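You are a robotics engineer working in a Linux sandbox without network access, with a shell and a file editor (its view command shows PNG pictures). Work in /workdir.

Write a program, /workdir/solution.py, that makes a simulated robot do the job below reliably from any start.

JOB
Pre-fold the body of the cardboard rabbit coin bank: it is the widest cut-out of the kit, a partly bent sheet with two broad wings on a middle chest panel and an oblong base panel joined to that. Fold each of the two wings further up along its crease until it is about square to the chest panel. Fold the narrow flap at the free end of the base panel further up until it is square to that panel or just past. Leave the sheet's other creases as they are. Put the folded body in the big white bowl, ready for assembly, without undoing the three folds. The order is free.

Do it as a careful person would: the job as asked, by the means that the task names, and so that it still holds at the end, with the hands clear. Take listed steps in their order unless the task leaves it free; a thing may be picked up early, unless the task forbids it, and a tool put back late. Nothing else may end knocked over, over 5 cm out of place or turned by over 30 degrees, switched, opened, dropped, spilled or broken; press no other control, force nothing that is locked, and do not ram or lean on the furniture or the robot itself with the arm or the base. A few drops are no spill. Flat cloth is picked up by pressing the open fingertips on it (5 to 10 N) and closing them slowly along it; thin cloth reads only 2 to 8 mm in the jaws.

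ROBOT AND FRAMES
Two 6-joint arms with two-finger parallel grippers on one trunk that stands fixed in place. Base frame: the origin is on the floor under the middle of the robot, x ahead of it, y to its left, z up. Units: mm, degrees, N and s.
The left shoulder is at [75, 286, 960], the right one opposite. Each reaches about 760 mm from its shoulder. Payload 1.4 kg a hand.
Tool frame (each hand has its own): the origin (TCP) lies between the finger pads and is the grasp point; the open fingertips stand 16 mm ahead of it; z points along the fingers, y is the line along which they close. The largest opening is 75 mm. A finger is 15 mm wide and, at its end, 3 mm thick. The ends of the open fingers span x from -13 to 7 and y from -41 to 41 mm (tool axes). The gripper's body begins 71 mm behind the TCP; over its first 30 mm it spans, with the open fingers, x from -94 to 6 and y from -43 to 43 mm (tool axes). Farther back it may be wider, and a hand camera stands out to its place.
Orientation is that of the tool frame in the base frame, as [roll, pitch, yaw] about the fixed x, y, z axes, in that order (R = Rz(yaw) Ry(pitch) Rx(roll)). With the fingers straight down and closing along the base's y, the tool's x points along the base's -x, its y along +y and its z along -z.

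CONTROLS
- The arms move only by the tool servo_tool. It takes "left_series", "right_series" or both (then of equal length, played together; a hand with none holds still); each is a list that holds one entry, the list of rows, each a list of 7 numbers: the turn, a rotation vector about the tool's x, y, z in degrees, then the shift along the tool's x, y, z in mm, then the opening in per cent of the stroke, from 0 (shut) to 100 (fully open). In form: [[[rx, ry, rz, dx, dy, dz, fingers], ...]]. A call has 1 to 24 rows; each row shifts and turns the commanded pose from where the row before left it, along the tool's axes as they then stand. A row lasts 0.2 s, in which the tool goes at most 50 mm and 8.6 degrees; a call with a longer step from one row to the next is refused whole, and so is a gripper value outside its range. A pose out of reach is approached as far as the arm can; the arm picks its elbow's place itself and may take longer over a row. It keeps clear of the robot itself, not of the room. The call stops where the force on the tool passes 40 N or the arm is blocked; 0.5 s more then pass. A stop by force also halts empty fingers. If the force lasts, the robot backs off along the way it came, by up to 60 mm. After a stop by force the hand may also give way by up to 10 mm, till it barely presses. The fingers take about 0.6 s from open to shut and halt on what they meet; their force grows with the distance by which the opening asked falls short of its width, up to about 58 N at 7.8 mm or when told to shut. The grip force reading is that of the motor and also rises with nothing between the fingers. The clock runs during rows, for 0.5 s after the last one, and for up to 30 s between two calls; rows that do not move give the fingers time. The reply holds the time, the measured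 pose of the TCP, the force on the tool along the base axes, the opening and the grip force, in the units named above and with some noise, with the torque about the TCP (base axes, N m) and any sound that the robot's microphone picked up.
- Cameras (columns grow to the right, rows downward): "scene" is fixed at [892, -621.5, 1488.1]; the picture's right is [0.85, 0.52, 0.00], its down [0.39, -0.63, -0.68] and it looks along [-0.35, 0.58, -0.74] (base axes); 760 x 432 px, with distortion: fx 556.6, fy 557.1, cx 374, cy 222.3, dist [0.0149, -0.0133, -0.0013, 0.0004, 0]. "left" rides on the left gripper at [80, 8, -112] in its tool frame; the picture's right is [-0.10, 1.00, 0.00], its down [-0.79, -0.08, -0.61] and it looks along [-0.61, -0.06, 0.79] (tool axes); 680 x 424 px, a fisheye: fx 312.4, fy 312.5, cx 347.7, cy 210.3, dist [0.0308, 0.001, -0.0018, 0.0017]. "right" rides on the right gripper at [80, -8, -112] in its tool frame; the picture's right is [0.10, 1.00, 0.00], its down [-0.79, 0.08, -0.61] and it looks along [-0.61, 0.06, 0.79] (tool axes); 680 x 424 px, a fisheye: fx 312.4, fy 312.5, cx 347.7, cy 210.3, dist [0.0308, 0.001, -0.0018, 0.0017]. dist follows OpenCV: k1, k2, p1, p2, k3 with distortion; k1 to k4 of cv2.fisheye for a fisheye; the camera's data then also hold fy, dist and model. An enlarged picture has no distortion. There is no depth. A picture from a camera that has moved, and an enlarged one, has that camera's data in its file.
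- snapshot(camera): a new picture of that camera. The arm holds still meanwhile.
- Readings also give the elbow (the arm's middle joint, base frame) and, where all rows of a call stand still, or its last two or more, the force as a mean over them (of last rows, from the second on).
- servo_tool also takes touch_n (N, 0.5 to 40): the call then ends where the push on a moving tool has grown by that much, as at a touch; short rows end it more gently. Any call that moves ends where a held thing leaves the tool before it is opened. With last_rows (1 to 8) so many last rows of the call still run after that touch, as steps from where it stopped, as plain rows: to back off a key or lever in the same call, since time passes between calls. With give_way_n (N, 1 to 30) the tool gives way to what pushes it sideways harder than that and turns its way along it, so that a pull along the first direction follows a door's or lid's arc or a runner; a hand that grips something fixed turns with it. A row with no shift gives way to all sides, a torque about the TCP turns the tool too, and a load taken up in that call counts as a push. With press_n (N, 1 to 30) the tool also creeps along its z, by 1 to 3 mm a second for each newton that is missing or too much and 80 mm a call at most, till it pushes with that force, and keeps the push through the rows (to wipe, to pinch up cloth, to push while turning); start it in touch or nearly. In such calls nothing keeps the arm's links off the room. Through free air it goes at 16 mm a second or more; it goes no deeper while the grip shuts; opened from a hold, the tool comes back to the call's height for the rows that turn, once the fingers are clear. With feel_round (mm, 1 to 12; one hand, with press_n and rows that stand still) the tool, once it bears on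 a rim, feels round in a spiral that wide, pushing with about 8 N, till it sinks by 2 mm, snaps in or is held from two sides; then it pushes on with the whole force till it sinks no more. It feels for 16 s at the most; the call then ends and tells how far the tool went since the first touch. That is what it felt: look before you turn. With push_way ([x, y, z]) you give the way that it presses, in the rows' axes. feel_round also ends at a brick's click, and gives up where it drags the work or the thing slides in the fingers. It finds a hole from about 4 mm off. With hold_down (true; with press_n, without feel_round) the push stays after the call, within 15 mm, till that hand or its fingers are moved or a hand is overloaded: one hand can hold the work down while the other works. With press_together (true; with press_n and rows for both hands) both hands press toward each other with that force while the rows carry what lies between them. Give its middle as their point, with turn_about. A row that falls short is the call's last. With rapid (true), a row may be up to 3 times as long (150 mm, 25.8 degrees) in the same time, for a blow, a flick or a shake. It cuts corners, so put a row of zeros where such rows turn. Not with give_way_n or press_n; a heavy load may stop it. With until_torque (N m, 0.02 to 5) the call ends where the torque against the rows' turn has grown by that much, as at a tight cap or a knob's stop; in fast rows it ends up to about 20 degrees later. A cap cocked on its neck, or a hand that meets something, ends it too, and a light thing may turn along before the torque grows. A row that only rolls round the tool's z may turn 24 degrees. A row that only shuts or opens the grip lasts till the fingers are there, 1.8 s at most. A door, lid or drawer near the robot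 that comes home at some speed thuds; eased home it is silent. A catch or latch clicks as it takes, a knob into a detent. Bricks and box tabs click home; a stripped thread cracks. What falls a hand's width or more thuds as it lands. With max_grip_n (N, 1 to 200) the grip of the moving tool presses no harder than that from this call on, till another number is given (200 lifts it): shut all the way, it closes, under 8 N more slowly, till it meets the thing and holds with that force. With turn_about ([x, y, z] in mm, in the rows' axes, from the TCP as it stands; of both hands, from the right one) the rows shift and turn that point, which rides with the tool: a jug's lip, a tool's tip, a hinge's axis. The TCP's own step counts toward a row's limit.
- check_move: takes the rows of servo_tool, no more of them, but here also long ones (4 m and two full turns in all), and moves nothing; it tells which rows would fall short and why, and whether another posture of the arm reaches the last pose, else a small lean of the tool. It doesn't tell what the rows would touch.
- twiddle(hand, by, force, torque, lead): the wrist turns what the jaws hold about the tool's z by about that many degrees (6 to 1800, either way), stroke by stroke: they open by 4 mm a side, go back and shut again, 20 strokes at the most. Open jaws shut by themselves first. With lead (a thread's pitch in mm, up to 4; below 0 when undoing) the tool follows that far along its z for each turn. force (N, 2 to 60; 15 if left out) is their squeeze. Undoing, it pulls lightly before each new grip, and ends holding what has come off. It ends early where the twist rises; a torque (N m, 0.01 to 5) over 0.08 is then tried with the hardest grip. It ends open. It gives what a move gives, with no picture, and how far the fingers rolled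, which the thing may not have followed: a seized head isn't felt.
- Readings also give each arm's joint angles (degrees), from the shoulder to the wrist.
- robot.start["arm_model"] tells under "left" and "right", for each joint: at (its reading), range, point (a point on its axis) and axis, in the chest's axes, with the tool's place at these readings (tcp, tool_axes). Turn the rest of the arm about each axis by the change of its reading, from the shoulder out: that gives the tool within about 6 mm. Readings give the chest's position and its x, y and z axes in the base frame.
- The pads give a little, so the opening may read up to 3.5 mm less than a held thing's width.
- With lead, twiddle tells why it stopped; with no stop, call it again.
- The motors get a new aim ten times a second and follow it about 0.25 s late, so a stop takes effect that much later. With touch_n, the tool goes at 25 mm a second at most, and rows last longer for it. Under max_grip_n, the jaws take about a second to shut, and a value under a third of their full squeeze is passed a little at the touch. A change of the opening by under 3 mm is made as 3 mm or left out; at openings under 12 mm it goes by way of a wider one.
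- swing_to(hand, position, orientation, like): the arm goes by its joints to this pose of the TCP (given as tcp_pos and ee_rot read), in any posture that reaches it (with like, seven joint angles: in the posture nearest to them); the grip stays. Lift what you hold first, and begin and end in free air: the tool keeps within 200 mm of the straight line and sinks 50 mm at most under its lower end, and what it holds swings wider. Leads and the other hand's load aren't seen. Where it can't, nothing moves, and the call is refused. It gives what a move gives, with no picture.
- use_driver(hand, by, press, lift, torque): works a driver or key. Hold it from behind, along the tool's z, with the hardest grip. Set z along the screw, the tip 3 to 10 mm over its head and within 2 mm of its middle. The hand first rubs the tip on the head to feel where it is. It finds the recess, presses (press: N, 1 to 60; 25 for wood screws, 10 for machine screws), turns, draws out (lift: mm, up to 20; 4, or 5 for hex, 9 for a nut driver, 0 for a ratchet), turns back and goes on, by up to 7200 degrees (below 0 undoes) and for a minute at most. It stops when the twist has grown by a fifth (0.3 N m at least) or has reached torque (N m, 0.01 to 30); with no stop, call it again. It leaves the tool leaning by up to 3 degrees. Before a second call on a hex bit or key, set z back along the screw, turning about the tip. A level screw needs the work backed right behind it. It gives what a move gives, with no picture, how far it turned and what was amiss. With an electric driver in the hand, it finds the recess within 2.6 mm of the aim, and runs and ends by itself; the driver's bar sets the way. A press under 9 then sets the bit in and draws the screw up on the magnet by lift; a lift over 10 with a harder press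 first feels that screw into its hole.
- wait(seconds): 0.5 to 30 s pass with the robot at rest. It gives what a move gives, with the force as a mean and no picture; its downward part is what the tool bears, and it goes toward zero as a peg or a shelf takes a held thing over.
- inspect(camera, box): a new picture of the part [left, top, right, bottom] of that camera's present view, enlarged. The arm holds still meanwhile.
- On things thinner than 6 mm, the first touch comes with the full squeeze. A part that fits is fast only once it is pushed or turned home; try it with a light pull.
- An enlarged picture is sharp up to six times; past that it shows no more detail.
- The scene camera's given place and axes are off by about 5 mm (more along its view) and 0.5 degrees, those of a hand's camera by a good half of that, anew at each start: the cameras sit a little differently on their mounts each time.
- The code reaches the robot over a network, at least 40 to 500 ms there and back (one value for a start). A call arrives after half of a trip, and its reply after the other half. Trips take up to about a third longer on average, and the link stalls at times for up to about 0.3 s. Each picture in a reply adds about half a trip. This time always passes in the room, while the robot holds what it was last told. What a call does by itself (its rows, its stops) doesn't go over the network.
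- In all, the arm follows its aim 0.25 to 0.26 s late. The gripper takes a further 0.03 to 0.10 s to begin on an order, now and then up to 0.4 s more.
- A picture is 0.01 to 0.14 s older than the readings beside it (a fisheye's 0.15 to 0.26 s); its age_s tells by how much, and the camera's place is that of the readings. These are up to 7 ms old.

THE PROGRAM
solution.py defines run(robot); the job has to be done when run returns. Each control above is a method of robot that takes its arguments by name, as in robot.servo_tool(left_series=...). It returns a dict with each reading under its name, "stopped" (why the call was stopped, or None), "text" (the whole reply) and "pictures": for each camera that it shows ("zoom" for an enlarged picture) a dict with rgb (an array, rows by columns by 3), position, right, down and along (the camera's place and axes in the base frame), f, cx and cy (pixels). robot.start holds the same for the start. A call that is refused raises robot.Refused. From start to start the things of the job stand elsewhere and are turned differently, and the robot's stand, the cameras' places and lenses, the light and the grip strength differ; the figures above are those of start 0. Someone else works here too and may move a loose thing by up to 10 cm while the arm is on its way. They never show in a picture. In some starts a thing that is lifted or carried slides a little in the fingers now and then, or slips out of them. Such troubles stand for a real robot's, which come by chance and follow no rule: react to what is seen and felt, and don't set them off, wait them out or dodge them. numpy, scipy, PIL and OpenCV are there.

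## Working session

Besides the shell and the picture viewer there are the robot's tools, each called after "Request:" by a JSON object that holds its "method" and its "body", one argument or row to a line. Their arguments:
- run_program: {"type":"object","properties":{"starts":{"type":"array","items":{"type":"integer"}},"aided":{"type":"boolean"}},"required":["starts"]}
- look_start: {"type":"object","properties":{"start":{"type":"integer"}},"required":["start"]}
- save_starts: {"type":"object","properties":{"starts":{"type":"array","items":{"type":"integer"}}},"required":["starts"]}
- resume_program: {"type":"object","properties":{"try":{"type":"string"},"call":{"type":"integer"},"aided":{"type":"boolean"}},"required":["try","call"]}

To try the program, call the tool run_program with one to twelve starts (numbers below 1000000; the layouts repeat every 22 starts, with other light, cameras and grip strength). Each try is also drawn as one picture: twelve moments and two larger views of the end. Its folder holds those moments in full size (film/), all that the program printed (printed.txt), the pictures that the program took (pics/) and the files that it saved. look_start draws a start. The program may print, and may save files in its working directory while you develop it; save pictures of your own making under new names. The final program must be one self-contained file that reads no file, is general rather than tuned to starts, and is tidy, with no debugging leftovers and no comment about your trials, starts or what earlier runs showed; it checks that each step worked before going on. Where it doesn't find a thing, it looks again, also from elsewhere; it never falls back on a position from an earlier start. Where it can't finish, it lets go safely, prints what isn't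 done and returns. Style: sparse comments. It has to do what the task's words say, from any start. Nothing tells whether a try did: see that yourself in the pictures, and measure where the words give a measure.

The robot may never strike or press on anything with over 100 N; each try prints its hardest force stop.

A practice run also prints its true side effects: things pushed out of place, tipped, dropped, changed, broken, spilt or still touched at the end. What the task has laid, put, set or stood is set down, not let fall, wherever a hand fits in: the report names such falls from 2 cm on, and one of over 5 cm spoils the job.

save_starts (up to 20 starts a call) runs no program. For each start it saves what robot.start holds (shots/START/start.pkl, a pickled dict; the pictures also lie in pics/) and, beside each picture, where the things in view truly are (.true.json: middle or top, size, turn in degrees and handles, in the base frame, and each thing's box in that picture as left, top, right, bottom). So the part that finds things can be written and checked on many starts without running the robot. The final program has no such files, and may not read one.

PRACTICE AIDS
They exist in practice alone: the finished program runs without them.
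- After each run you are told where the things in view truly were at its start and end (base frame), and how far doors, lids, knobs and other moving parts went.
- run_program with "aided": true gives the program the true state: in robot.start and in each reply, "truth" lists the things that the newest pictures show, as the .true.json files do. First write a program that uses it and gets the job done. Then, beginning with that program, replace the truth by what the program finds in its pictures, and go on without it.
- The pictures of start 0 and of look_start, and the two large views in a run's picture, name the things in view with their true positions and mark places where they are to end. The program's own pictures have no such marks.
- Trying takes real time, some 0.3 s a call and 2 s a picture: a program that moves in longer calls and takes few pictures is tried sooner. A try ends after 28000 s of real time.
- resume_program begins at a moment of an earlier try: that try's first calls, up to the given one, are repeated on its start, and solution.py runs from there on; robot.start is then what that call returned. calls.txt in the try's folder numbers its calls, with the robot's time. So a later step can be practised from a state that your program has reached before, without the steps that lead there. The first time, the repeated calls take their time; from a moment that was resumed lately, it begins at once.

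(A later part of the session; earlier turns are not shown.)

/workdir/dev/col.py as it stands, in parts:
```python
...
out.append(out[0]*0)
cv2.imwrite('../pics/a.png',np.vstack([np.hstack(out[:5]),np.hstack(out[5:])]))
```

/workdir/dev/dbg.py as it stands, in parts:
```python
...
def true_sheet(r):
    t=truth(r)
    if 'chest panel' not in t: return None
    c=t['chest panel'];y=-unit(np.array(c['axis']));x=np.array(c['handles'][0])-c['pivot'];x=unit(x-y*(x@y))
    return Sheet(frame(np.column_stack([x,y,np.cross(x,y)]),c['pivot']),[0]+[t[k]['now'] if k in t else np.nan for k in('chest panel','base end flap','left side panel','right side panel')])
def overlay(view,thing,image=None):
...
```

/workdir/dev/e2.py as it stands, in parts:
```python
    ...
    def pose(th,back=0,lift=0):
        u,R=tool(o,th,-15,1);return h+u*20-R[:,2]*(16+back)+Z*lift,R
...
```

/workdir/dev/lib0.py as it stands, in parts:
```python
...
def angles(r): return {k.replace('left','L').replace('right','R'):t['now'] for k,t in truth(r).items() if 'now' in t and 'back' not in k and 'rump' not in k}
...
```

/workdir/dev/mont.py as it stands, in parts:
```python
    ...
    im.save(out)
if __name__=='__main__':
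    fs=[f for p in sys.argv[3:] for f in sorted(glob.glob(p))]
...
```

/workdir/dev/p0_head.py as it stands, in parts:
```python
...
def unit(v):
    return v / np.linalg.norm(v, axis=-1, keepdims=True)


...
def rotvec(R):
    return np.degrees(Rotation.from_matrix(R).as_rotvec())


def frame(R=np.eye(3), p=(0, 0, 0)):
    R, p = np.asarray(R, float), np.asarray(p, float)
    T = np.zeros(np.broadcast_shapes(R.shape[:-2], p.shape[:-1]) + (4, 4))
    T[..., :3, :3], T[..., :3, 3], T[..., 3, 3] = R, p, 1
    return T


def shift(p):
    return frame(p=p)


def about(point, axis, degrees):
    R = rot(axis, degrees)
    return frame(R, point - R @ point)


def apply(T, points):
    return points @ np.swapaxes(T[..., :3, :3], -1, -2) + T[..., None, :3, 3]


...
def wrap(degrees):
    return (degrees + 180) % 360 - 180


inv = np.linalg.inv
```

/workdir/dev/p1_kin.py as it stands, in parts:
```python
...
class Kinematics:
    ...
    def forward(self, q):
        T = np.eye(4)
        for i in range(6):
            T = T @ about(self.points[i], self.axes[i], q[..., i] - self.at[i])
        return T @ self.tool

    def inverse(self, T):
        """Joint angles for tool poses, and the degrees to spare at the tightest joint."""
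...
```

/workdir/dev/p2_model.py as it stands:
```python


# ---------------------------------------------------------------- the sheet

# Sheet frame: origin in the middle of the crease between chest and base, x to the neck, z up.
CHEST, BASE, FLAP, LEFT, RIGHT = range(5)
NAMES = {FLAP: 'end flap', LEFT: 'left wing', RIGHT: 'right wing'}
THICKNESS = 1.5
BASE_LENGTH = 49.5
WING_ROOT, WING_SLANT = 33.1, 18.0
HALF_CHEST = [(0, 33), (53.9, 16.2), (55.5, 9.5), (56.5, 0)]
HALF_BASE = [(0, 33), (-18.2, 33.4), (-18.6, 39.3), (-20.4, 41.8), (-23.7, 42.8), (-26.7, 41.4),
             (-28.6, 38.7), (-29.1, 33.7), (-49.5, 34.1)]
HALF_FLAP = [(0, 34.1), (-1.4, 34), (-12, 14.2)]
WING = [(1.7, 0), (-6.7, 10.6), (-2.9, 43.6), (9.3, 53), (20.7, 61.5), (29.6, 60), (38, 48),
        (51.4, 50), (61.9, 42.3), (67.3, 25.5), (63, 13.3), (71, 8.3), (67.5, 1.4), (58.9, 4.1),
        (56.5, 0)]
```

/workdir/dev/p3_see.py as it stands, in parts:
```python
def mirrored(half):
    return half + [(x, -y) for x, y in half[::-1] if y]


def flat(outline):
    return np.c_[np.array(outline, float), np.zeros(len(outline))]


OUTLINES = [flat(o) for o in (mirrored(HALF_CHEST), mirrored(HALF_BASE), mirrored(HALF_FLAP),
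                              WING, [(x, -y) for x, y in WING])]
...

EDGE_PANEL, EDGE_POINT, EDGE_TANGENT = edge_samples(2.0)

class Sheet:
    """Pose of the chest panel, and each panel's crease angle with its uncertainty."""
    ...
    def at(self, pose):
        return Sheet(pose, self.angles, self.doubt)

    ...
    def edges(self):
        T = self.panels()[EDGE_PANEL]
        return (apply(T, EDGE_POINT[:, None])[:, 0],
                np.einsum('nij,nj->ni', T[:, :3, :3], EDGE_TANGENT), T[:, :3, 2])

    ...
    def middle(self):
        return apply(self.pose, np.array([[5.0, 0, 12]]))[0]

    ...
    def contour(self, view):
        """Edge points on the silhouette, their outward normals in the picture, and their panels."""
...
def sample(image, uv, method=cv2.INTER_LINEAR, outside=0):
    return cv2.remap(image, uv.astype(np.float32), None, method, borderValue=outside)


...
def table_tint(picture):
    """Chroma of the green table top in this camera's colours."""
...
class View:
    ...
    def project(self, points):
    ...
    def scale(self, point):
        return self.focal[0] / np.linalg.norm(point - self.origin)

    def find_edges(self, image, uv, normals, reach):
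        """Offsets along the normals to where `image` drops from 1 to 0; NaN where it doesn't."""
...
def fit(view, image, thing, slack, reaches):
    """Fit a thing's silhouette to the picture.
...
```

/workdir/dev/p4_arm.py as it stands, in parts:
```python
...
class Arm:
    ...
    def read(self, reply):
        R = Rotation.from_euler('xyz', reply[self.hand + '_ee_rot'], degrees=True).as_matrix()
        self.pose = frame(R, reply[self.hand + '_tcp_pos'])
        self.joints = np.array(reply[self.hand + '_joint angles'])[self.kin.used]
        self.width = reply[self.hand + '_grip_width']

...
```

```bash
cd /workdir/dev; cat > env.py <<'E'
import pickle,glob,sys,time
for f in sorted(glob.glob('/workdir/dev/p[0-9]_*.py'))+['/workdir/dev/dbg.py']: exec(compile(open(f).read(),f,'exec'))
def load(d): return pickle.load(open(f'/workdir/runs/{d}/log.pkl','rb'))
def zooms(d):
    L=load(d);tint={c:table_tint(p) for c,p in L[0][2]['pictures'].items()}
    for i,(n,k,r) in enumerate(L):
        if n=='inspect': yield i,k['camera'],View(r['pictures']['zoom'],tint[k['camera']]),r
def tile(ims,cols=4,w=390,out='/workdir/pics/a.png'):
    res=[]
    for im in ims:
        s=w/max(im.shape[:2]);im=cv2.resize(im,None,fx=s,fy=s,interpolation=cv2.INTER_AREA);c=np.zeros((w,w,3),np.uint8);c[:min(w,im.shape[0]),:min(w,im.shape[1])]=im[:w,:w];res.append(c)
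    while len(res)%cols: res.append(res[0]*0)
    cv2.imwrite(out,np.vstack([np.hstack(res[i:i+cols]) for i in range(0,len(res),cols)]))
E
cat > t.py <<'E'
exec(open('env.py').read())
ims=[]
for d in('006_start9','006_start21'):
    S=true_sheet(load(d)[0][2])
    for i,cam,v,r in zooms(d):
        t=time.time()
        s,q,n=fit(v,v.card,Sheet(S.pose,S.angles,[1,1,1,1,1]),(20,20,4,5),(25,12,6))
        s,q,n=fit(v,v.card,Sheet(s.pose,S.angles),(20,20,4,5),(3,1.5,1))
        print(i,cam,v.shape,'%.2f %.2f %d'%(v.scale(S.middle()),q,n),s.pose[:3,3]-S.pose[:3,3],rotvec(s.pose[:3,:3]),s.angles[1:],s.doubt[1:],'%.2f'%(time.time()-t))
        ims.append(overlay(v,s))
tile(ims[:12])
E
python3 t.py
```

```text
1 scene (434, 760) 3.68 0.84 468 [-6.5  3.3 -0.8] [ 0.2  0.5 -0.3] [ 6.2 46.7 46.6 44.4] [0.7 4.6 0.5 0.4] 0.08
6 left (680, 680) 3.00 0.80 476 [  2.2 -24.6  -0.7] [-2.6 -3.2  1.2] [ 7.5 43.3 44.5 47.2] [0.5 2.8 0.3 1.1] 0.08
9 left (680, 680) 3.09 0.92 556 [ -0.3 -23.    8.2] [-4.  -3.5  1.7] [ 8.  39.9 45.1 49.2] [0.6 2.9 0.4 1.2] 0.08
12 left (680, 680) 3.01 0.93 570 [ -1.7 -26.1  12.3] [-5.4 -3.   1.6] [ 8.1 44.  44.7 43.9] [0.5 1.2 0.3 0.6] 0.08
15 left (680, 680) 3.00 0.76 402 [  1.4 -19.6   4.3] [-2.1 -3.4  2. ] [ 7.4 43.7 44.6 47.1] [0.5 3.9 0.4 0.7] 0.08
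18 left (680, 680) 3.00 0.85 512 [  1.7 -25.8   2.2] [-3.4 -3.1  1.4] [ 7.6 41.9 45.  48.7] [0.5 2.4 0.3 1.4] 0.08
21 left (680, 680) 3.04 0.98 728 [  0.7 -27.8   7.5] [-5.3 -2.6  0.9] [ 6.7 44.5 43.8 43.4] [0.4 0.6 0.3 0.4] 0.08
25 right (680, 680) 3.64 0.93 600 [-0.8 -2.9 -2.8] [ 0.6  2.6 -0.3] [ 6.8 47.6 43.2 44.5] [0.4 8.4 0.4 0.3] 0.08
28 right (680, 680) 3.45 0.79 502 [-0.7 -4.  -3. ] [ 0.9  2.3 -0.5] [ 7.3 47.6 42.9 45.4] [0.4 2.  0.6 0.3] 0.08
31 right (680, 680) 3.61 0.94 572 [ 0.2 -3.1 -2.1] [ 0.9  2.5 -0.5] [ 7.3 43.7 42.7 44.6] [0.5 1.1 0.5 0.3] 0.08
34 right (680, 680) 3.43 0.94 626 [-1.1 -2.7 -2.6] [ 0.8  2.1 -0.3] [ 7.1 44.7 43.  44.7] [0.3 0.6 0.4 0.3] 0.09
37 right (680, 680) 3.18 0.96 582 [-0.2 -4.1 -2.6] [ 1.   2.5 -0.6] [ 7.5 43.3 42.  44.7] [0.5 1.2 0.5 0.4] 0.08
40 right (680, 680) 3.22 0.97 590 [ 1.1 -4.1 -1.7] [ 1.1  2.3 -0.7] [ 8.  42.7 41.6 45. ] [0.6 1.2 0.7 0.4] 0.08
1 scene (434, 760) 2.98 0.97 594 [6.1 6.  6.5] [ 0.5 -0.4  0.3] [ 5.4 44.5 44.8 45. ] [0.9 4.1 0.5 0.5] 0.08
6 left (680, 680) 3.95 0.80 422 [-0.6 -0.4 -0.8] [-1.2 -1.4 -0.8] [ 7.7 39.  45.  47.6] [0.5 4.1 0.4 1. ] 0.08
9 left (680, 680) 2.98 0.96 556 [-2.5 -9.3  9.2] [-1.5 -1.4 -0.5] [ 8.4 42.  43.  41.9] [0.8 1.6 0.6 0.7] 0.08
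12 left (680, 680) 2.95 0.82 488 [ 5.2 -5.6  7.3] [-1.8 -1.2 -0.7] [ 7.3 42.6 45.  47. ] [0.5 2.5 0.3 1.1] 0.08
15 left (680, 680) 3.23 0.99 612 [-2.7 -8.1 10.5] [-1.9 -1.4 -0.4] [ 7.3 43.8 44.3 42.2] [0.5 1.2 0.4 0.6] 0.08
18 left (680, 680) 2.98 0.92 526 [  3.9 -13.4  11.9] [-2.5 -3.2 -0.6] [10.2 43.7 44.7 44.5] [1.1 2.1 0.5 0.9] 0.08
21 left (680, 680) 3.19 0.80 450 [ 8.5 -7.2 10.7] [-1.7 -1.9  0.1] [ 8.1 40.6 45.1 47.3] [0.6 4.  0.4 0.8] 0.08
26 right (680, 680) 2.95 0.97 720 [1.2 1.8 3.2] [-2.2  1.2  2.5] [ 7.1 45.5 44.4 43.7] [0.4 0.6 0.3 0.5] 0.08
30 right (680, 680) 3.13 0.96 578 [5.1 3.5 2.8] [-0.6 -0.2  2.3] [ 7.6 44.  39.2 45.2] [0.8 1.8 1.1 0.4] 0.08
33 right (680, 680) 3.26 0.84 496 [ 5.5  3.2 -4.9] [-0.2 -0.7  2.1] [ 7.7 40.2 47.4 45.1] [0.5 3.3 0.9 0.3] 0.08
37 right (680, 680) 3.32 0.98 704 [0.3 0.9 3.4] [-2.2  1.5  2.4] [ 6.5 45.2 43.8 43.3] [0.4 0.6 0.3 0.4] 0.08
40 right (680, 680) 2.84 0.98 688 [ 4.3 -1.5  0.8] [-1.8  0.2  1.6] [ 7.2 42.9 43.4 44.3] [0.3 0.6 0.4 0.3] 0.08
43 right (680, 680) 3.19 0.97 598 [ 1.9 -0.  -2.7] [-0.7 -0.1  2.3] [ 7.6 43.6 42.1 44.2] [0.5 1.1 0.6 0.4] 0.08
```

View /workdir/pics/a.png

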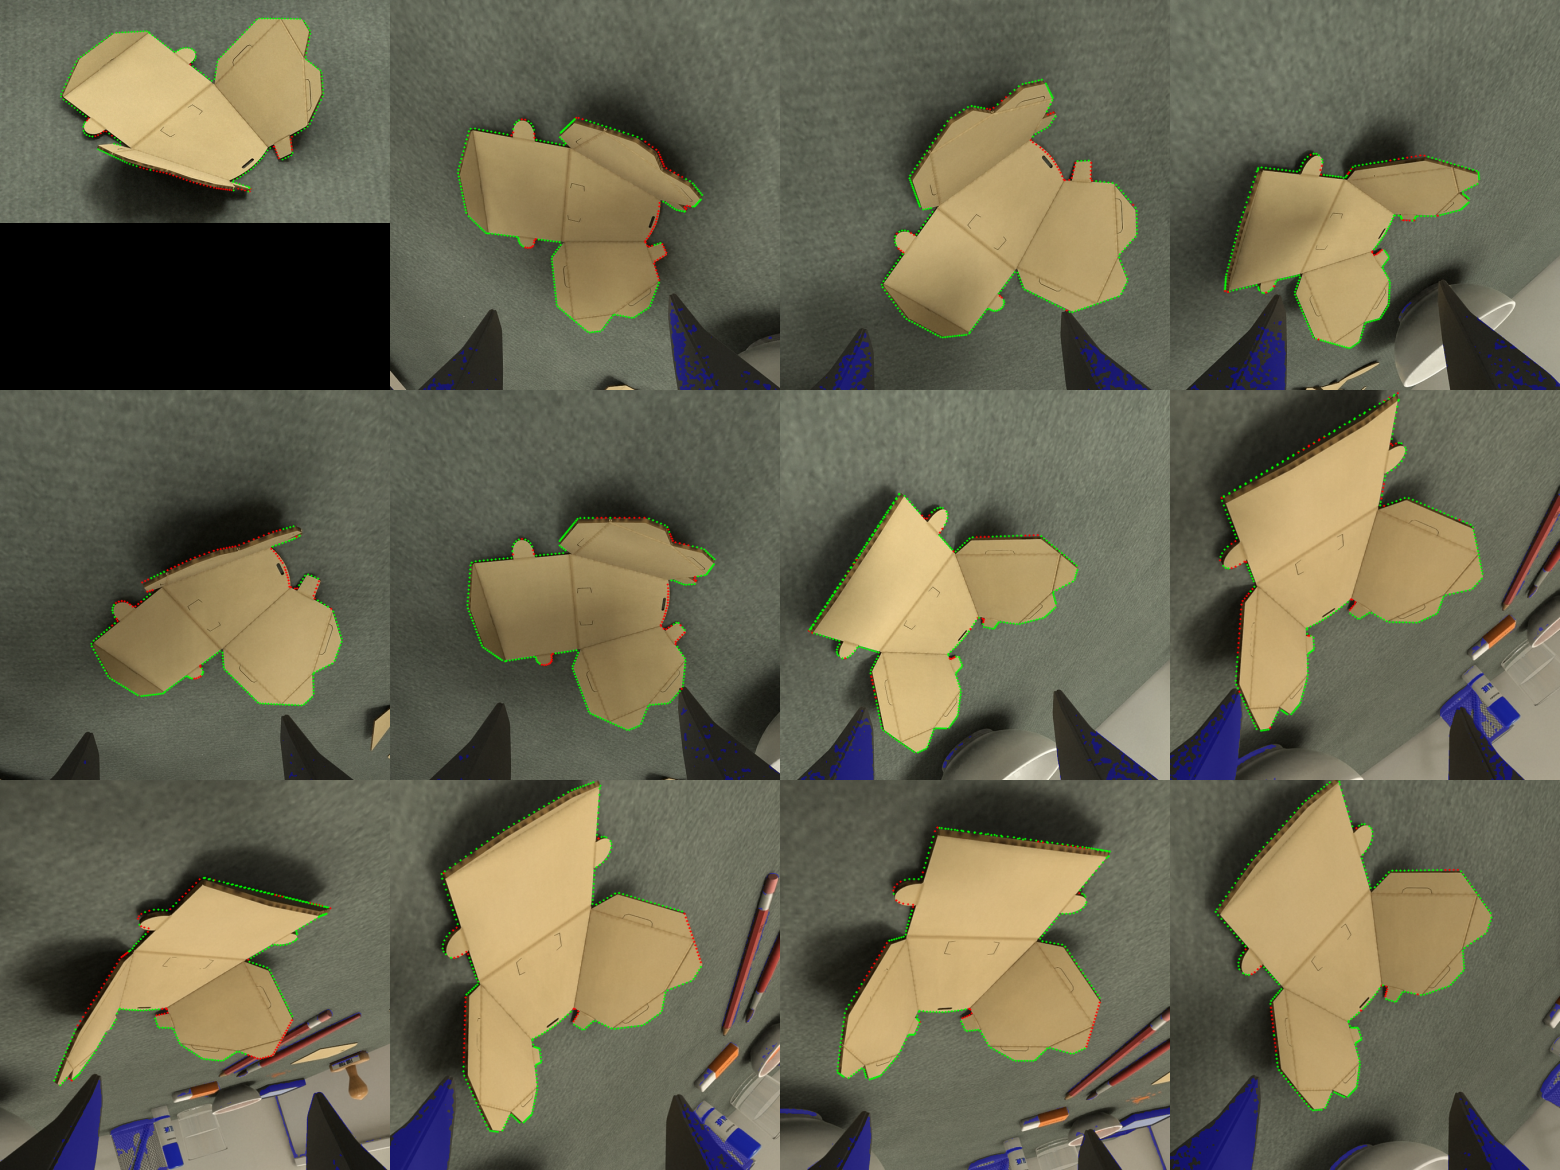

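```bash
cd /workdir/dev; cat > bundle.py <<'E'
exec(open('env.py').read())
from scipy.optimize import least_squares
G=globals()
def pack(): return np.r_[np.ravel(HALF_CHEST),np.ravel(HALF_BASE),np.ravel(HALF_FLAP),np.ravel(WING),BASE_LENGTH,WING_ROOT,WING_SLANT,THICKNESS]
NS=[len(HALF_CHEST),len(HALF_BASE),len(HALF_FLAP),len(WING)]
def index():
    e=[];f=[]
    k=0
    for o in OUTLINES:
        for j,(a,b) in enumerate(zip(o,np.roll(o,-1,0))):
            n=max(1,round(np.linalg.norm(b-a)/2.0))
            e+=[(k+j,k+(j+1)%len(o))]*n;f+=[(i+.5)/n for i in range(n)]
        k+=len(o)
    return np.array(e),np.array(f)[:,None]
EI,EF=index()
def unpack(x):
    k=0;P=[]
    for n in NS: P.append([tuple(p) for p in x[k:k+2*n].reshape(-1,2)]);k+=2*n
    G['BASE_LENGTH'],G['WING_ROOT'],G['WING_SLANT'],G['THICKNESS']=x[k:]
    P[0][-1]=(P[0][-1][0],0);P[0][0]=(0,P[0][0][1]);P[1][0]=(0,P[1][0][1]);P[1][-1]=(-BASE_LENGTH,P[1][-1][1]);P[2][0]=(0,P[2][0][1])
    P[3][0]=(P[3][0][0],0);P[3][-1]=(P[3][-1][0],0)
    G['OUTLINES']=[flat(o) for o in (mirrored(P[0]),mirrored(P[1]),mirrored(P[2]),P[3],[(a,-b) for a,b in P[3]])]
    V=np.vstack(OUTLINES);G['EDGE_POINT']=V[EI[:,0]]*(1-EF)+V[EI[:,1]]*EF;G['EDGE_TANGENT']=unit(V[EI[:,1]]-V[EI[:,0]])
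    return P
def bundle(data,rounds=4):
    x0=pack();x=x0.copy()
    for it in range(rounds):
        unpack(x);C=[]
        for d in data:
            v,s=d;s.doubt[:]=.05
            s2,q,n=fit(v,v.card,s,(20,20,4,5),(2,1.5));s=d[1]=s.at(s2.pose)
            P,n,pan=s.contour(v);uv=v.project(P);sc=v.scale(s.middle());g,_=v.find_edges(v.card,uv,n,max(3,(2 if it<2 else 1.2)*sc));ok=np.isfinite(g)
            E,_,N=s.edges();i=np.argmin(np.abs(np.linalg.norm(P[:,None]-E[None],axis=2)-THICKNESS/2)+np.linalg.norm(np.cross(P[:,None]-E[None],N[None]),axis=2),1);sg=np.sign(((P-E[i])*N[i]).sum(1))
            C.append((v,s,i[ok],sg[ok,None],n[ok],(uv+n*g[:,None])[ok],sc))
        def res(c,y=np.zeros(7)):
            v,s,i,sg,n,t,sc=c;E,_,N=s.at(shift(y[:3])@about(s.middle(),y[3:6],1)@s.pose).edges()
            return ((v.project(E[i]+sg*N[i]*THICKNESS/2)-t)*n).sum(1)/sc+y[6]
        r0=[res(c) for c in C];Jp=[np.stack([(res(c,e*.01)-r)/.01 for e in np.eye(7)],1) for c,r in zip(C,r0)]
        Jx=[[] for c in C]
        for e in np.eye(len(x)):
            unpack(x+.01*e)
            for j,c in enumerate(C): Jx[j].append((res(c)-r0[j])/.01)
        unpack(x);m=len(x);J=np.zeros((sum(map(len,r0)),m+7*len(C)));k=0
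        for j,r in enumerate(r0): J[k:k+len(r),:m]=np.array(Jx[j]).T;J[k:k+len(r),m+7*j:m+7*j+7]=Jp[j];k+=len(r)
        r=np.concatenate(r0);sig=np.r_[np.full(m,.7),np.tile([20,20,20,4,4,4,.06],len(C))];sig[m-4]=.01
        pr=np.r_[x-x0,np.zeros(7*len(C))];dx=np.zeros(len(sig))
        for w in(1,.6,.4,.3):
            W=1/(1+((r+J@dx)/w)**2)/.6**2;dx=-np.linalg.solve(J.T@(W[:,None]*J)+np.diag(sig**-2.),J.T@(W*r)+pr/sig**2)
        x=x+dx[:m];print(it,np.median(np.abs(r)),np.median(np.abs(r+J@dx)),np.round(np.mean(dx[m+6::7]),3))
    P=unpack(x);f=lambda p:'['+', '.join('(%g, %g)'%(round(a,1),round(b,1)) for a,b in p)+']'
    import textwrap
    w=lambda name,p:'\n'.join(textwrap.wrap((name+' = '+f(p)).replace(', ',',~').replace('),~','), '),100,subsequent_indent=' '*(len(name)+4))).replace('~',' ')+'\n'
    src=open('p2_model.py').read();src=src[:src.index('THICKNESS')]
    src+='THICKNESS = %.1f\nBASE_LENGTH = %.1f\nWING_ROOT, WING_SLANT = %.1f, %.1f\n'%(THICKNESS,BASE_LENGTH,WING_ROOT,WING_SLANT)+w('HALF_CHEST',P[0])+w('HALF_BASE',P[1])+w('HALF_FLAP',P[2])+w('WING',P[3])
    print(src[src.index('THICKNESS'):]);return src
if __name__=='__main__':
    data=[]
    for d in('006_start9','006_start21'):
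        S=true_sheet(load(d)[0][2])
        for i,cam,v,r in zooms(d):
            s,q,n=fit(v,v.card,Sheet(S.pose,S.angles,[.1]*5),(20,20,4,5),(25,12,6,3));data.append([v,S.at(s.pose)])
    open('p2_model.py.new','w').write(bundle(data,6))
E
time python3 bundle.py; cp p2_model.py.new p2_model.py; python3 t.py
```

```text
0 0.20026806798812136 0.08755410647247149 0.006
1 0.09407251197002468 0.0854826354040906 0.006
2 0.09099778675364589 0.08348267809607732 0.006
3 0.0902944854068451 0.08356345624579772 0.006
4 0.09016982518864697 0.08300200047617176 0.006
5 0.09064999615231875 0.0842032208199315 0.006
THICKNESS = 1.7
BASE_LENGTH = 49.5
WING_ROOT, WING_SLANT = 33.1, 17.5
HALF_CHEST = [(0, 33.1), (54.3, 16.3), (56.1, 9.3), (57, 0)]
HALF_BASE = [(0, 32.9), (-17.2, 33.4), (-17.9, 39), (-20.3, 42.2), (-23.6, 43), (-26.4, 41.5),
             (-28.5, 38.4), (-29.4, 33.8), (-49.5, 34.1)]
HALF_FLAP = [(0, 34), (-0.9, 33.7), (-11.7, 13.8)]
WING = [(1.9, 0), (-6.7, 11.1), (-2.7, 44.4), (9.1, 53.3), (20.3, 61.4), (29.4, 59.6), (37.4, 47.8),
        (51.1, 49.4), (61.4, 41.5), (67.2, 23.7), (62.9, 13.4), (71, 8.1), (67.3, 0.4), (58.9, 2.9),
        (57, 0)]

1 scene (434, 760) 3.68 0.87 458 [-8.1  4.6 -3.1] [ 0.3  0.1 -0. ] [ 7.8 45.9 44.4 44.7] [0.7 4.1 0.5 0.5] 0.05
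6 left (680, 680) 3.00 0.92 534 [  2.4 -23.3   0.7] [-1.6 -3.2  1.2] [ 7.7 46.1 44.1 45.4] [0.5 2.4 0.3 0.9] 0.05
9 left (680, 680) 3.09 0.99 588 [ -0.3 -22.    9.6] [-3.  -3.2  1.5] [ 8.  44.4 44.6 45.4] [0.5 2.3 0.3 1. ] 0.05
12 left (680, 680) 3.01 0.98 588 [ -2.  -25.9  12.3] [-5.  -3.   1.7] [ 8.3 44.4 45.1 45.4] [0.4 1.1 0.3 0.6] 0.05
15 left (680, 680) 3.00 0.86 442 [  2.  -18.1   5.8] [-1.7 -3.5  1.5] [ 8.  46.6 44.4 44.8] [0.5 3.6 0.4 0.6] 0.05
18 left (680, 680) 3.00 0.98 572 [  1.8 -24.5   3.7] [-2.4 -3.1  1.4] [ 7.8 45.  44.5 45.8] [0.5 2.  0.3 1. ] 0.05
21 left (680, 680) 3.04 0.99 696 [  0.3 -27.7   7.3] [-5.2 -3.2  1. ] [ 7.9 43.7 45.2 45.1] [0.4 0.7 0.3 0.4] 0.06
25 right (680, 680) 3.64 0.95 598 [-0.7 -2.9 -3.3] [ 0.3  2.2 -0.4] [ 7.7 45.7 44.8 45.2] [0.3 9.3 0.4 0.3] 0.06
28 right (680, 680) 3.45 0.83 504 [-0.4 -3.5 -3.4] [ 0.7  2.2 -0.5] [ 7.7 46.3 44.8 45.4] [0.4 9.6 0.5 0.3] 0.05
31 right (680, 680) 3.61 0.96 574 [-0.3 -3.4 -1.9] [ 0.5  2.4 -0.6] [ 7.7 44.5 44.8 45.2] [0.4 1.  0.5 0.3] 0.05
34 right (680, 680) 3.43 0.97 640 [-1.6 -3.  -2.5] [ 0.4  2.  -0.4] [ 7.7 44.8 44.8 45.2] [0.3 0.6 0.4 0.2] 0.06
37 right (680, 680) 3.18 0.98 584 [-0.4 -4.2 -2.7] [ 0.4  2.3 -0.7] [ 7.9 44.  44.6 45.4] [0.5 1.1 0.5 0.3] 0.06
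40 right (680, 680) 3.22 0.99 588 [ 0.6 -4.4 -1.1] [ 0.4  2.3 -0.8] [ 8.  44.1 44.6 45.4] [0.5 1.1 0.7 0.3] 0.05
1 scene (434, 760) 2.98 0.98 590 [5.1 5.8 4.5] [0.7 0.4 0.2] [ 6.5 47.  45.  45.4] [0.9 3.2 0.5 0.5] 0.05
6 left (680, 680) 3.95 0.90 458 [-0.4  1.6  1.5] [-0.3 -1.6 -0.9] [ 7.7 47.6 44.6 45. ] [0.4 2.8 0.4 0.8] 0.05
9 left (680, 680) 2.98 1.00 568 [-2.9 -9.2  9.9] [-1.3 -1.9 -0.5] [ 8.3 44.1 45.1 45.2] [0.7 1.4 0.5 0.6] 0.05
12 left (680, 680) 2.95 0.92 532 [ 5.2 -4.1  8.8] [-0.8 -1.6 -0.4] [ 7.6 45.6 44.4 45.5] [0.4 2.  0.3 0.8] 0.05
15 left (680, 680) 3.23 1.00 596 [-3.2 -7.9 10.7] [-1.4 -1.7 -0.3] [ 8.  44.4 45.2 44.8] [0.5 1.1 0.4 0.5] 0.06
18 left (680, 680) 2.98 1.00 566 [  3.7 -13.2  13.1] [-2.  -1.7 -0.6] [ 8.2 45.9 45.5 45.2] [0.9 1.8 0.4 0.6] 0.05
21 left (680, 680) 3.19 0.92 498 [ 8.8 -5.9 12.3] [-1.1 -2.  -0. ] [ 7.9 45.2 44.5 45.1] [0.5 3.3 0.3 0.7] 0.05
26 right (680, 680) 2.95 1.00 686 [1.1 2.  3. ] [-1.9  0.9  2.6] [ 7.9 44.7 44.8 45.4] [0.3 0.6 0.2 0.5] 0.05
30 right (680, 680) 3.13 1.00 584 [4.7 3.2 3.6] [-1.6 -0.1  2.2] [ 7.7 45.1 44.4 45.3] [0.7 1.6 1.  0.4] 0.05
33 right (680, 680) 3.26 0.93 534 [ 5.8  1.7 -2.9] [-0.9 -1.   2. ] [ 7.8 45.1 44.6 44.6] [0.4 2.6 0.7 0.3] 0.05
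37 right (680, 680) 3.32 0.98 672 [-0.2  1.   3.2] [-2.   0.8  2.5] [ 7.9 44.2 45.1 45.1] [0.3 0.6 0.3 0.4] 0.05
40 right (680, 680) 2.84 0.99 720 [ 3.9 -1.7  0.7] [-2.  -0.2  1.5] [ 8.  42.9 45.1 45. ] [0.3 0.6 0.4 0.2] 0.05
43 right (680, 680) 3.19 1.00 600 [ 1.4 -0.3 -2.3] [-1.2 -0.2  2.3] [ 8.  44.3 44.9 44.9] [0.5 1.  0.6 0.3] 0.05
real	0m11.346s
user	0m11.701s
sys	0m0.763s
```

```bash
cd /workdir/dev; cat > t.py <<'E'
exec(open('env.py').read())
ims=[]
for d,idx in(('006_start9',(6,25)),('006_start21',(6,30))):
    for i,cam,v,r in zooms(d):
        if i not in idx: continue
        L=load(d);q=L[i-1][2]
        T=frame(Rotation.from_euler('xyz',L[i-2][2][cam+'_ee_rot'],degrees=True).as_matrix(),L[i-2][2][cam+'_tcp_pos'])
        print(cam,apply(inv(T),v.origin[None]),q.keys())
        for sg in(-1,1):
            pts=apply(T,np.array([[7,sg*37.5,16],[7,sg*40.5,16],[-8,sg*37.5,16],[-8,sg*40.5,16],[7,sg*37.5,0],[7,sg*37.5,-16]]))
            uv=v.project(pts);c=uv[0].astype(int)+[0,25]
            im=cv2.copyMakeBorder(np.clip(v.rgb[...,::-1]*1.8,0,255).astype(np.uint8),200,200,200,200,0)[c[1]+140:c[1]+260,c[0]+140:c[0]+260]
            im=cv2.resize(im,None,fx=3.25,fy=3.25,interpolation=cv2.INTER_CUBIC)
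            for p in uv: cv2.circle(im,tuple(((p-c+60.5)*3.25).astype(int)),2,(0,0,255),-1)
            ims.append(im)
tile(ims)
E
python3 t.py
```

```text
left [[  79.3    6.8 -111.5]] dict_keys(['stopped', 'text', 'taken', 'truth', 'pictures'])
right [[  80.8   -8.2 -111.5]] dict_keys(['stopped', 'text', 'taken', 'truth', 'pictures'])
left [[  79.2    7.1 -111.7]] dict_keys(['stopped', 'text', 'taken', 'truth', 'pictures'])
right [[  80.4   -8.7 -110.7]] dict_keys(['stopped', 'text', 'taken', 'truth', 'pictures'])
```

View /workdir/pics/a.png

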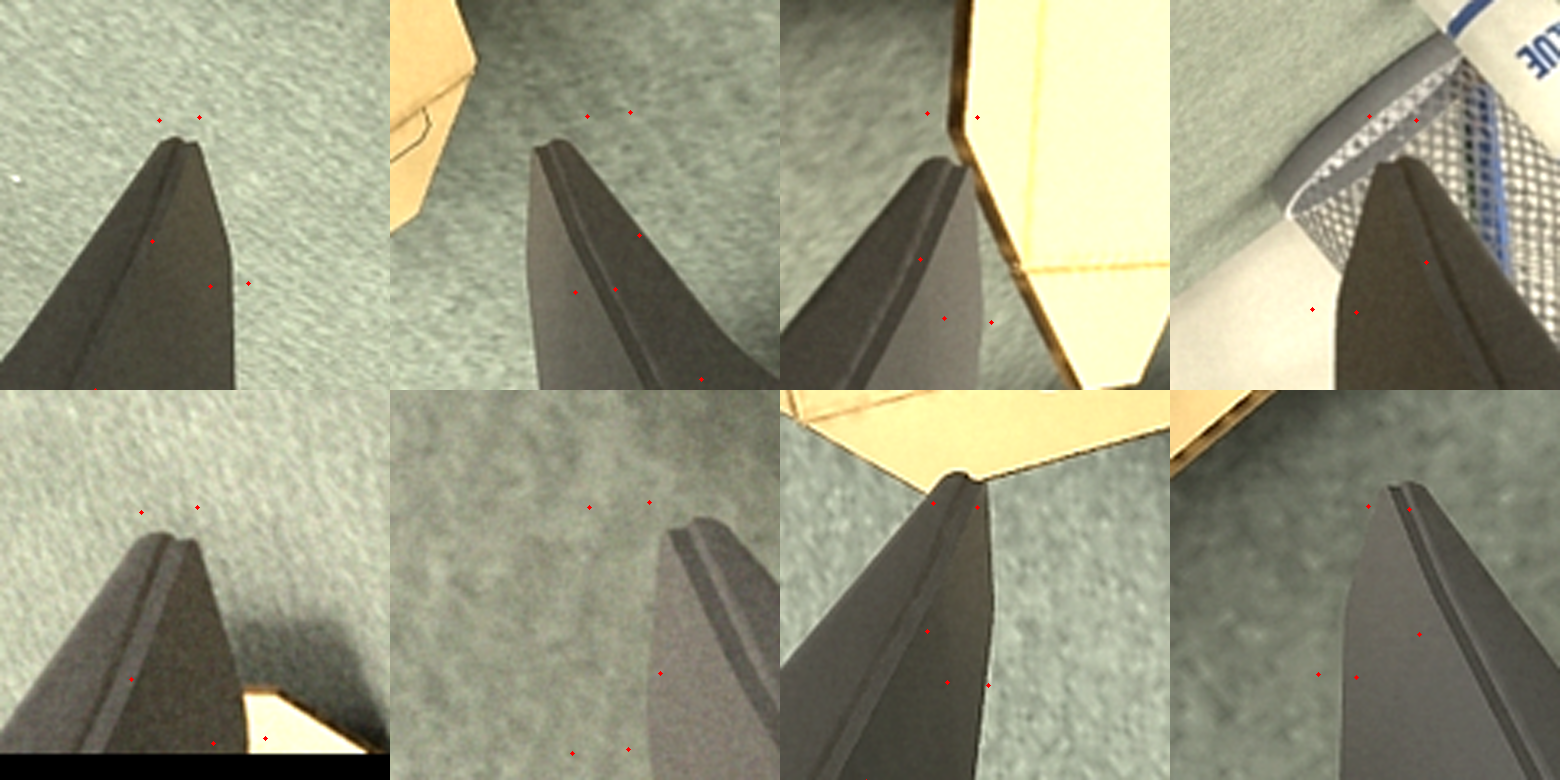

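```bash
cd /workdir/dev; cat > t.py <<'E'
exec(open('env.py').read())
from scipy.optimize import minimize
def outline(P,w):
    x1,x2,t,b,c,zt=P
    segs=[((x1,t+2*b,14),(x1,t+28*b,-12),26),((x1,.5,zt),(x1,t-.5,zt),6),((x1-1,0,16),(x2+1,0,16),10),((x2-2*c,0,14),(x2-25*c,0,-9),18)]
    pts=np.vstack([np.linspace(a,b,n) for a,b,n in segs])+[0,w/2,0];tan=np.vstack([[unit(np.subtract(b,a))]*n for a,b,n in segs])
    return np.vstack([pts,pts*[1,-1,1]]),np.vstack([tan,tan*[1,-1,1]])
def prep(v):
    g=cv2.GaussianBlur(np.log(v.rgb+20),(0,0),.8);return cv2.Sobel(g,-1,1,0)/8,cv2.Sobel(g,-1,0,1)/8
def score(v,G,T,w,P,offs):
    p,t=outline(P,w);n=unit(v.project(apply(T,p+t))-v.project(apply(T,p)))[:,::-1]*(1,-1)
    uv=v.project(apply(T,p+offs[:,None]))
    g=np.linalg.norm(sample(G[0],uv)*n[:,:1]+sample(G[1],uv)*n[:,1:],axis=2)
    return np.sqrt(g).mean(1)
def calib(d,P):
    o=np.zeros(3)
    for st,k in((1,8),(.25,5)):
        offs=o+st*np.array(list(itertools.product(range(-k,k+1),repeat=3)));s=score(*d,P,offs);o=offs[s.argmax()]
    return o,s.max()
data=[]
for i in range(22):
    s=pickle.load(open(f'../shots/{i}/start.pkl','rb'))
    for h in('left','right'):
        v=View(s['pictures'][h],table_tint(s['pictures'][h]));T=frame(Rotation.from_euler('xyz',s[h+'_ee_rot'],degrees=True).as_matrix(),s[h+'_tcp_pos'])
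        data.append((v,prep(v),T,s[h+'_grip_width']))
P=np.array([6,-6,3,.22,.6,16])
for it in range(4):
    O=[calib(d,P) for d in data];offs=np.array([o for o,_ in O])
    print(np.round(P,2).tolist(),offs.mean(0),offs.std(0),np.mean([s for _,s in O]))
    f=lambda y:-np.mean([score(*d,np.r_[P[0],y],o[None])[0] for d,o in zip(data,offs)])
    y=minimize(f,P[1:],method='Powell',bounds=[(-12,0),(1,5),(.05,.5),(.1,1.5),(15,17)],options=dict(maxfev=200)).x;P[1:]=y
print(offs.T);print(np.round([s for _,s in O],2).tolist())
ims=[]
for d,o in list(zip(data,offs))[:16]:
    v=d[0];im=cv2.resize(np.clip(v.rgb[130:260,220:480,::-1]*1.5,0,255).astype(np.uint8),None,fx=3,fy=3,interpolation=cv2.INTER_CUBIC)
    for p in v.project(apply(d[2],outline(P,d[3])[0]+o))[::2]: cv2.circle(im,tuple(((p-[220,130]+.5)*3).astype(int)),1,(0,0,255),-1)
    ims.append(im[50:290])
cv2.imwrite('../pics/a.png',np.vstack([np.hstack(ims[i:i+2]) for i in range(0,8,2)]))
E
python3 t.py
```

```text
[6.0, -6.0, 3.0, 0.22, 0.6, 16.0] [-0.7 -0.3 -0.8] [3.  1.9 3.2] 0.5453205328946227
[6.0, -3.89, 3.39, 0.18, 0.76, 16.78] [-0.6 -0.3 -1.2] [3.  1.9 3.2] 0.5688810322155522
[6.0, -4.29, 3.36, 0.18, 0.77, 16.89] [-0.5 -0.3 -1.4] [3.  1.9 3.1] 0.5714773001707648
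[6.0, -4.53, 3.33, 0.18, 0.77, 16.97] [-0.5 -0.3 -1.5] [3.  1.9 3.2] 0.5722054328423635
[[ 0.5  2.2  0.5  0.5 -6.2  2.8 -3.5 -4.2  1.2 -3.  -3.2 -2.2  2.   4.2  2.8 -4.   4.2 -4.8 -3.2 -1.2  4.   1.2  1.5  7.  -0.2 -3.2 -3.2  1.2 -2.  -1.5 -0.2  1.5 -5.5 -1.5  2.8 -5.   0.  -0.2  0.
  -1.  -3.8 -1.2  2.8  1. ]
 [ 0.  -2.5 -2.8 -0.5 -1.5  3.2  0.5 -0.8 -2.5 -1.5 -0.2 -0.2 -0.5  2.   1.8  0.   0.5 -0.5 -2.  -0.5 -0.5 -4.8 -1.  -0.8  3.5  4.2  0.8 -2.5 -2.8 -0.2  1.5 -1.  -4.2  0.5  1.5 -0.2  1.5 -3.5  0.
  -0.5 -1.8  0.   1.8  1.2]
 [-2.  -4.5  2.2  0.5  0.2 -4.5 -1.8  4.2 -5.2 -1.5  1.5  2.  -5.2 -4.8 -3.8 -0.8 -5.5  0.5  5.2 -3.2 -1.  -5.5 -6.  -4.  -5.   1.   3.2 -4.5 -4.  -5.2 -3.5 -2.5  2.   0.  -2.8  2.8  1.8 -3.5 -1.
   1.5  0.5  3.  -7.5 -0.2]]
[0.51, 0.52, 0.57, 0.59, 0.58, 0.57, 0.58, 0.56, 0.55, 0.6, 0.6, 0.58, 0.53, 0.59, 0.67, 0.63, 0.55, 0.6, 0.66, 0.62, 0.5, 0.51, 0.63, 0.6, 0.53, 0.57, 0.58, 0.61, 0.61, 0.61, 0.54, 0.53, 0.53, 0.52, 0.56, 0.56, 0.52, 0.58, 0.53, 0.62, 0.53, 0.57, 0.6, 0.58]
```

View /workdir/pics/a.png

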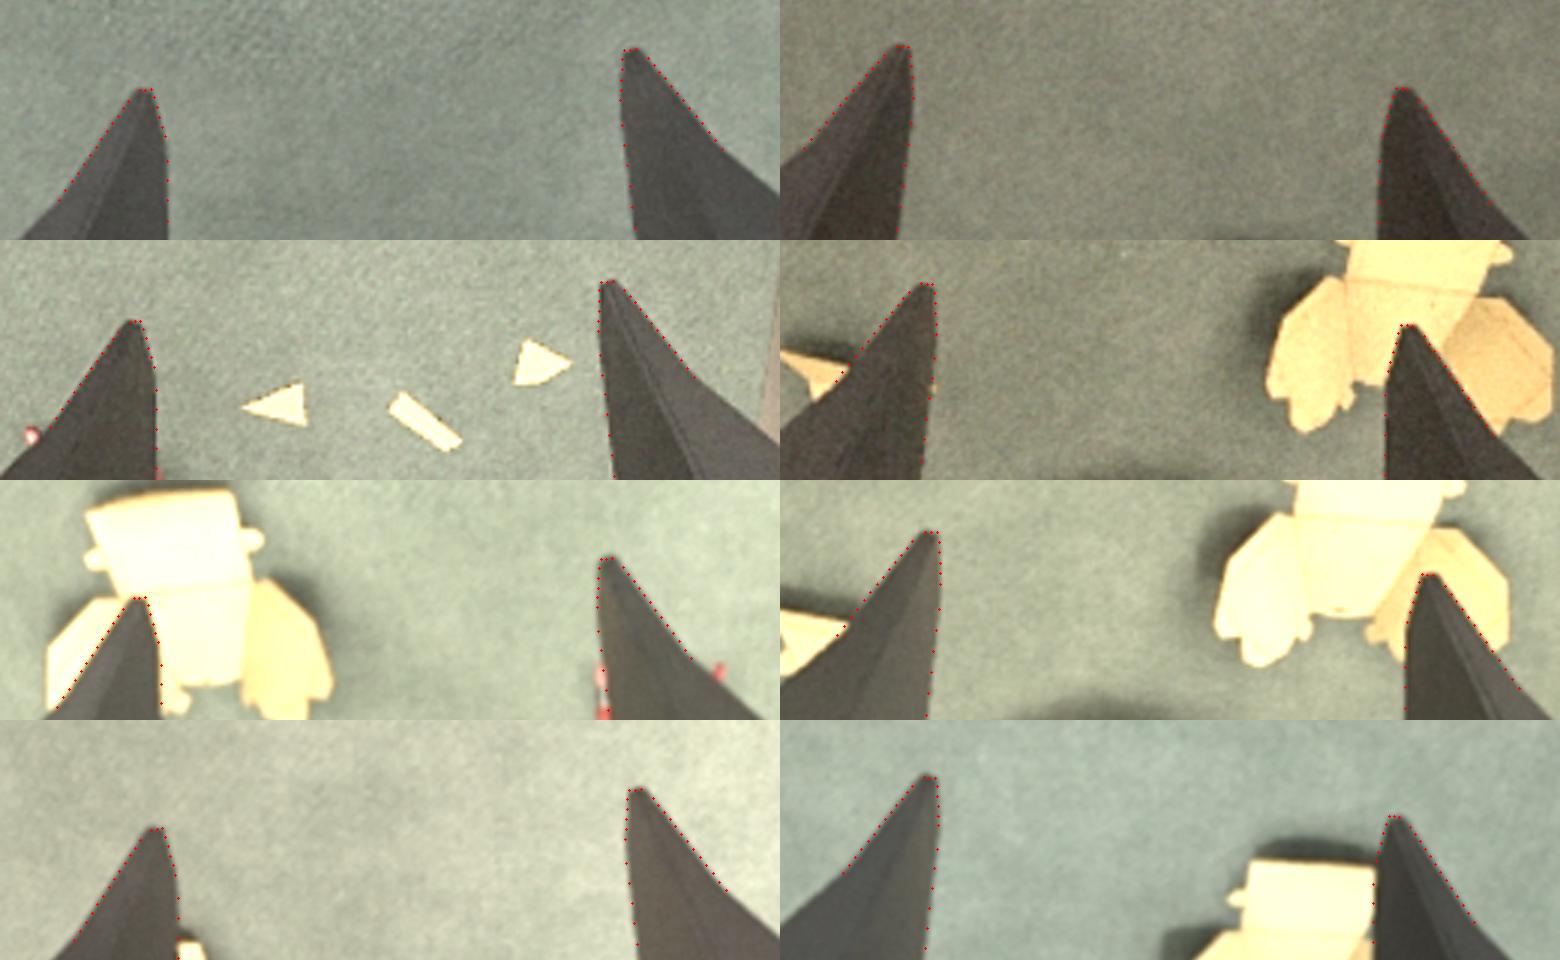

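```bash
cd /workdir/dev; cat > t.py <<'E'
exec(open('env.py').read())
from scipy.optimize import least_squares
def cam(p): return frame(Rotation.from_matrix(np.array([p[k] for k in('right','down','along')]).T).as_matrix(),p['position'])
for d in('006_start9','006_start21'):
    L=load(d);s0=L[0][2];S=true_sheet(s0);obs={'left':[],'right':[]}
    for i,c,v,r in zooms(d):
        if c=='scene': continue
        s,q,n=fit(v,v.card,Sheet(S.pose,S.angles,[.3]*5),(20,20,4,5),(25,12,6,3,1.5))
        T0=frame(Rotation.from_euler('xyz',s0[c+'_ee_rot'],degrees=True).as_matrix(),s0[c+'_tcp_pos'])
        T=cam(r['pictures']['zoom'])@inv(cam(s0['pictures'][c]))@T0
        obs[c].append((T,inv(T)@s.pose))
    for h,o in obs.items():
        k=Kinematics(s0,h);Q=k.inverse(np.array([T for T,_ in o]))[0];M=np.array([m for _,m in o])
        def res(x):
            P=k.forward(Q+x[:6])@shift(x[6:9])@M
            return np.c_[P[:,:3,3]-S.pose[:3,3],rotvec(P[:,:3,:3])]
        x=least_squares(lambda x:np.r_[(res(x)*[1,1,1,2,2,2]).ravel(),x[:6]/2,x[6:]/3],np.zeros(9)).x
        print(d,h,x);print(np.c_[res(x),Q])
E
python3 t.py
```

```text
006_start9 left [-2.4  2.1 -2.3  4.6 -1.3 -3.5  1.8 -0.5 -3.1]
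[[ -1.    0.3  -2.1  -0.8  -0.4   0.2  35.2  40.1  76.2  51.9  66.9 -37. ]
 [ -0.9  -0.7   1.   -0.1  -0.4   0.2  47.4  15.  116.1  26.1  84.3 -82.4]
 [  0.5  -1.3   1.    0.6  -0.2   0.9  59.4  24.8 118.1   1.6 120.9  -6.8]
 [  0.3   0.9   0.8  -0.8  -0.8   0.6  33.3  21.7 104.8  37.6  61.  -81.8]
 [ -0.6  -0.2  -1.4  -0.5  -0.2   0.2  41.1  30.5  91.   40.5  76.4 -42.2]
 [ -0.5   0.9   0.6   0.7   0.5   0.7  64.5  36.1  91.5  38.3 133.2  23.2]]
006_start9 right [ 0.9 -1.1  1.  -1.4  1.1 -0.8  1.8  0.3  1.7]
[[ -0.3   0.7   0.3   0.1   0.1   0.1  34.2  11.4 143.7 -22.6  87.8  56.6]
 [  0.4  -0.3  -0.3   0.4  -0.1  -0.1  32.8  12.2 142.2 -22.6  75.5  17.4]
 [ -0.3   0.3   0.1  -0.1   0.2   0.   25.   16.5 135.  -11.1  70.7  54.9]
 [ -0.3  -0.    0.3   0.2  -0.1   0.3  37.2   9.  133.7  -6.2  89.   29.8]
 [  0.2  -0.4  -0.3  -0.1   0.2   0.   28.   12.  136.2  -6.1  80.7  71.8]
 [  0.4  -0.4  -0.   -0.3   0.1   0.1  21.8  20.8 125.8   3.7  66.5  65.4]]
006_start21 left [-1.3  0.6 -0.   1.4 -0.7 -0.8 -4.7 -3.9  6. ]
[[ -2.1   1.6  -1.2  -0.5   0.   -0.1  21.5  58.   54.9  68.9  48.9 -14.6]
 [  0.3   0.7   0.3  -0.5   0.1  -0.   33.9  31.5  93.2  41.6  91.4  64.9]
 [ -0.1  -0.6   0.2  -0.3   0.   -0.1  35.6  26.3 100.4  31.9  68.5 -40.4]
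 [  0.5  -0.1   0.6  -0.3   0.1   0.1  38.7  17.6 114.   21.8  92.8  47.8]
 [ -1.3  -0.7  -0.   -0.3   0.   -0.1  58.1  38.1  83.   53.8  99.7 -73. ]
 [  0.9   0.6   0.1  -0.4  -0.4   0.4  37.5  17.4 118.7  20.9  69.3 -90.2]]
006_start21 right [-0.5 -0.7  1.9 -1.8 -0.9  2.2 -2.4 -1.6 -2.3]
[[  0.6   1.    1.2   0.2   0.6   0.4  60.5  42.   75.   68.6 129.5 101. ]
 [  0.2   0.5   0.6   0.3   0.6   0.2  64.   26.8 116.1  16.4 114.9 -69.4]
 [  0.   -0.   -2.3   0.4   0.4   0.2  35.    8.9 128.7  15.2  64.7 -97.2]
 [ -0.3   1.6   1.4   0.2   0.7   0.3  57.6  40.9  79.7  53.4 125.7  49.1]
 [  0.9  -2.   -0.1   0.3   0.5  -0.1  56.9  19.6 118.7   5.8 117.6   8.1]
 [  0.3  -0.3  -1.3   0.5   0.5   0.2  39.4  21.7 106.6  25.   90.4  25. ]]
```

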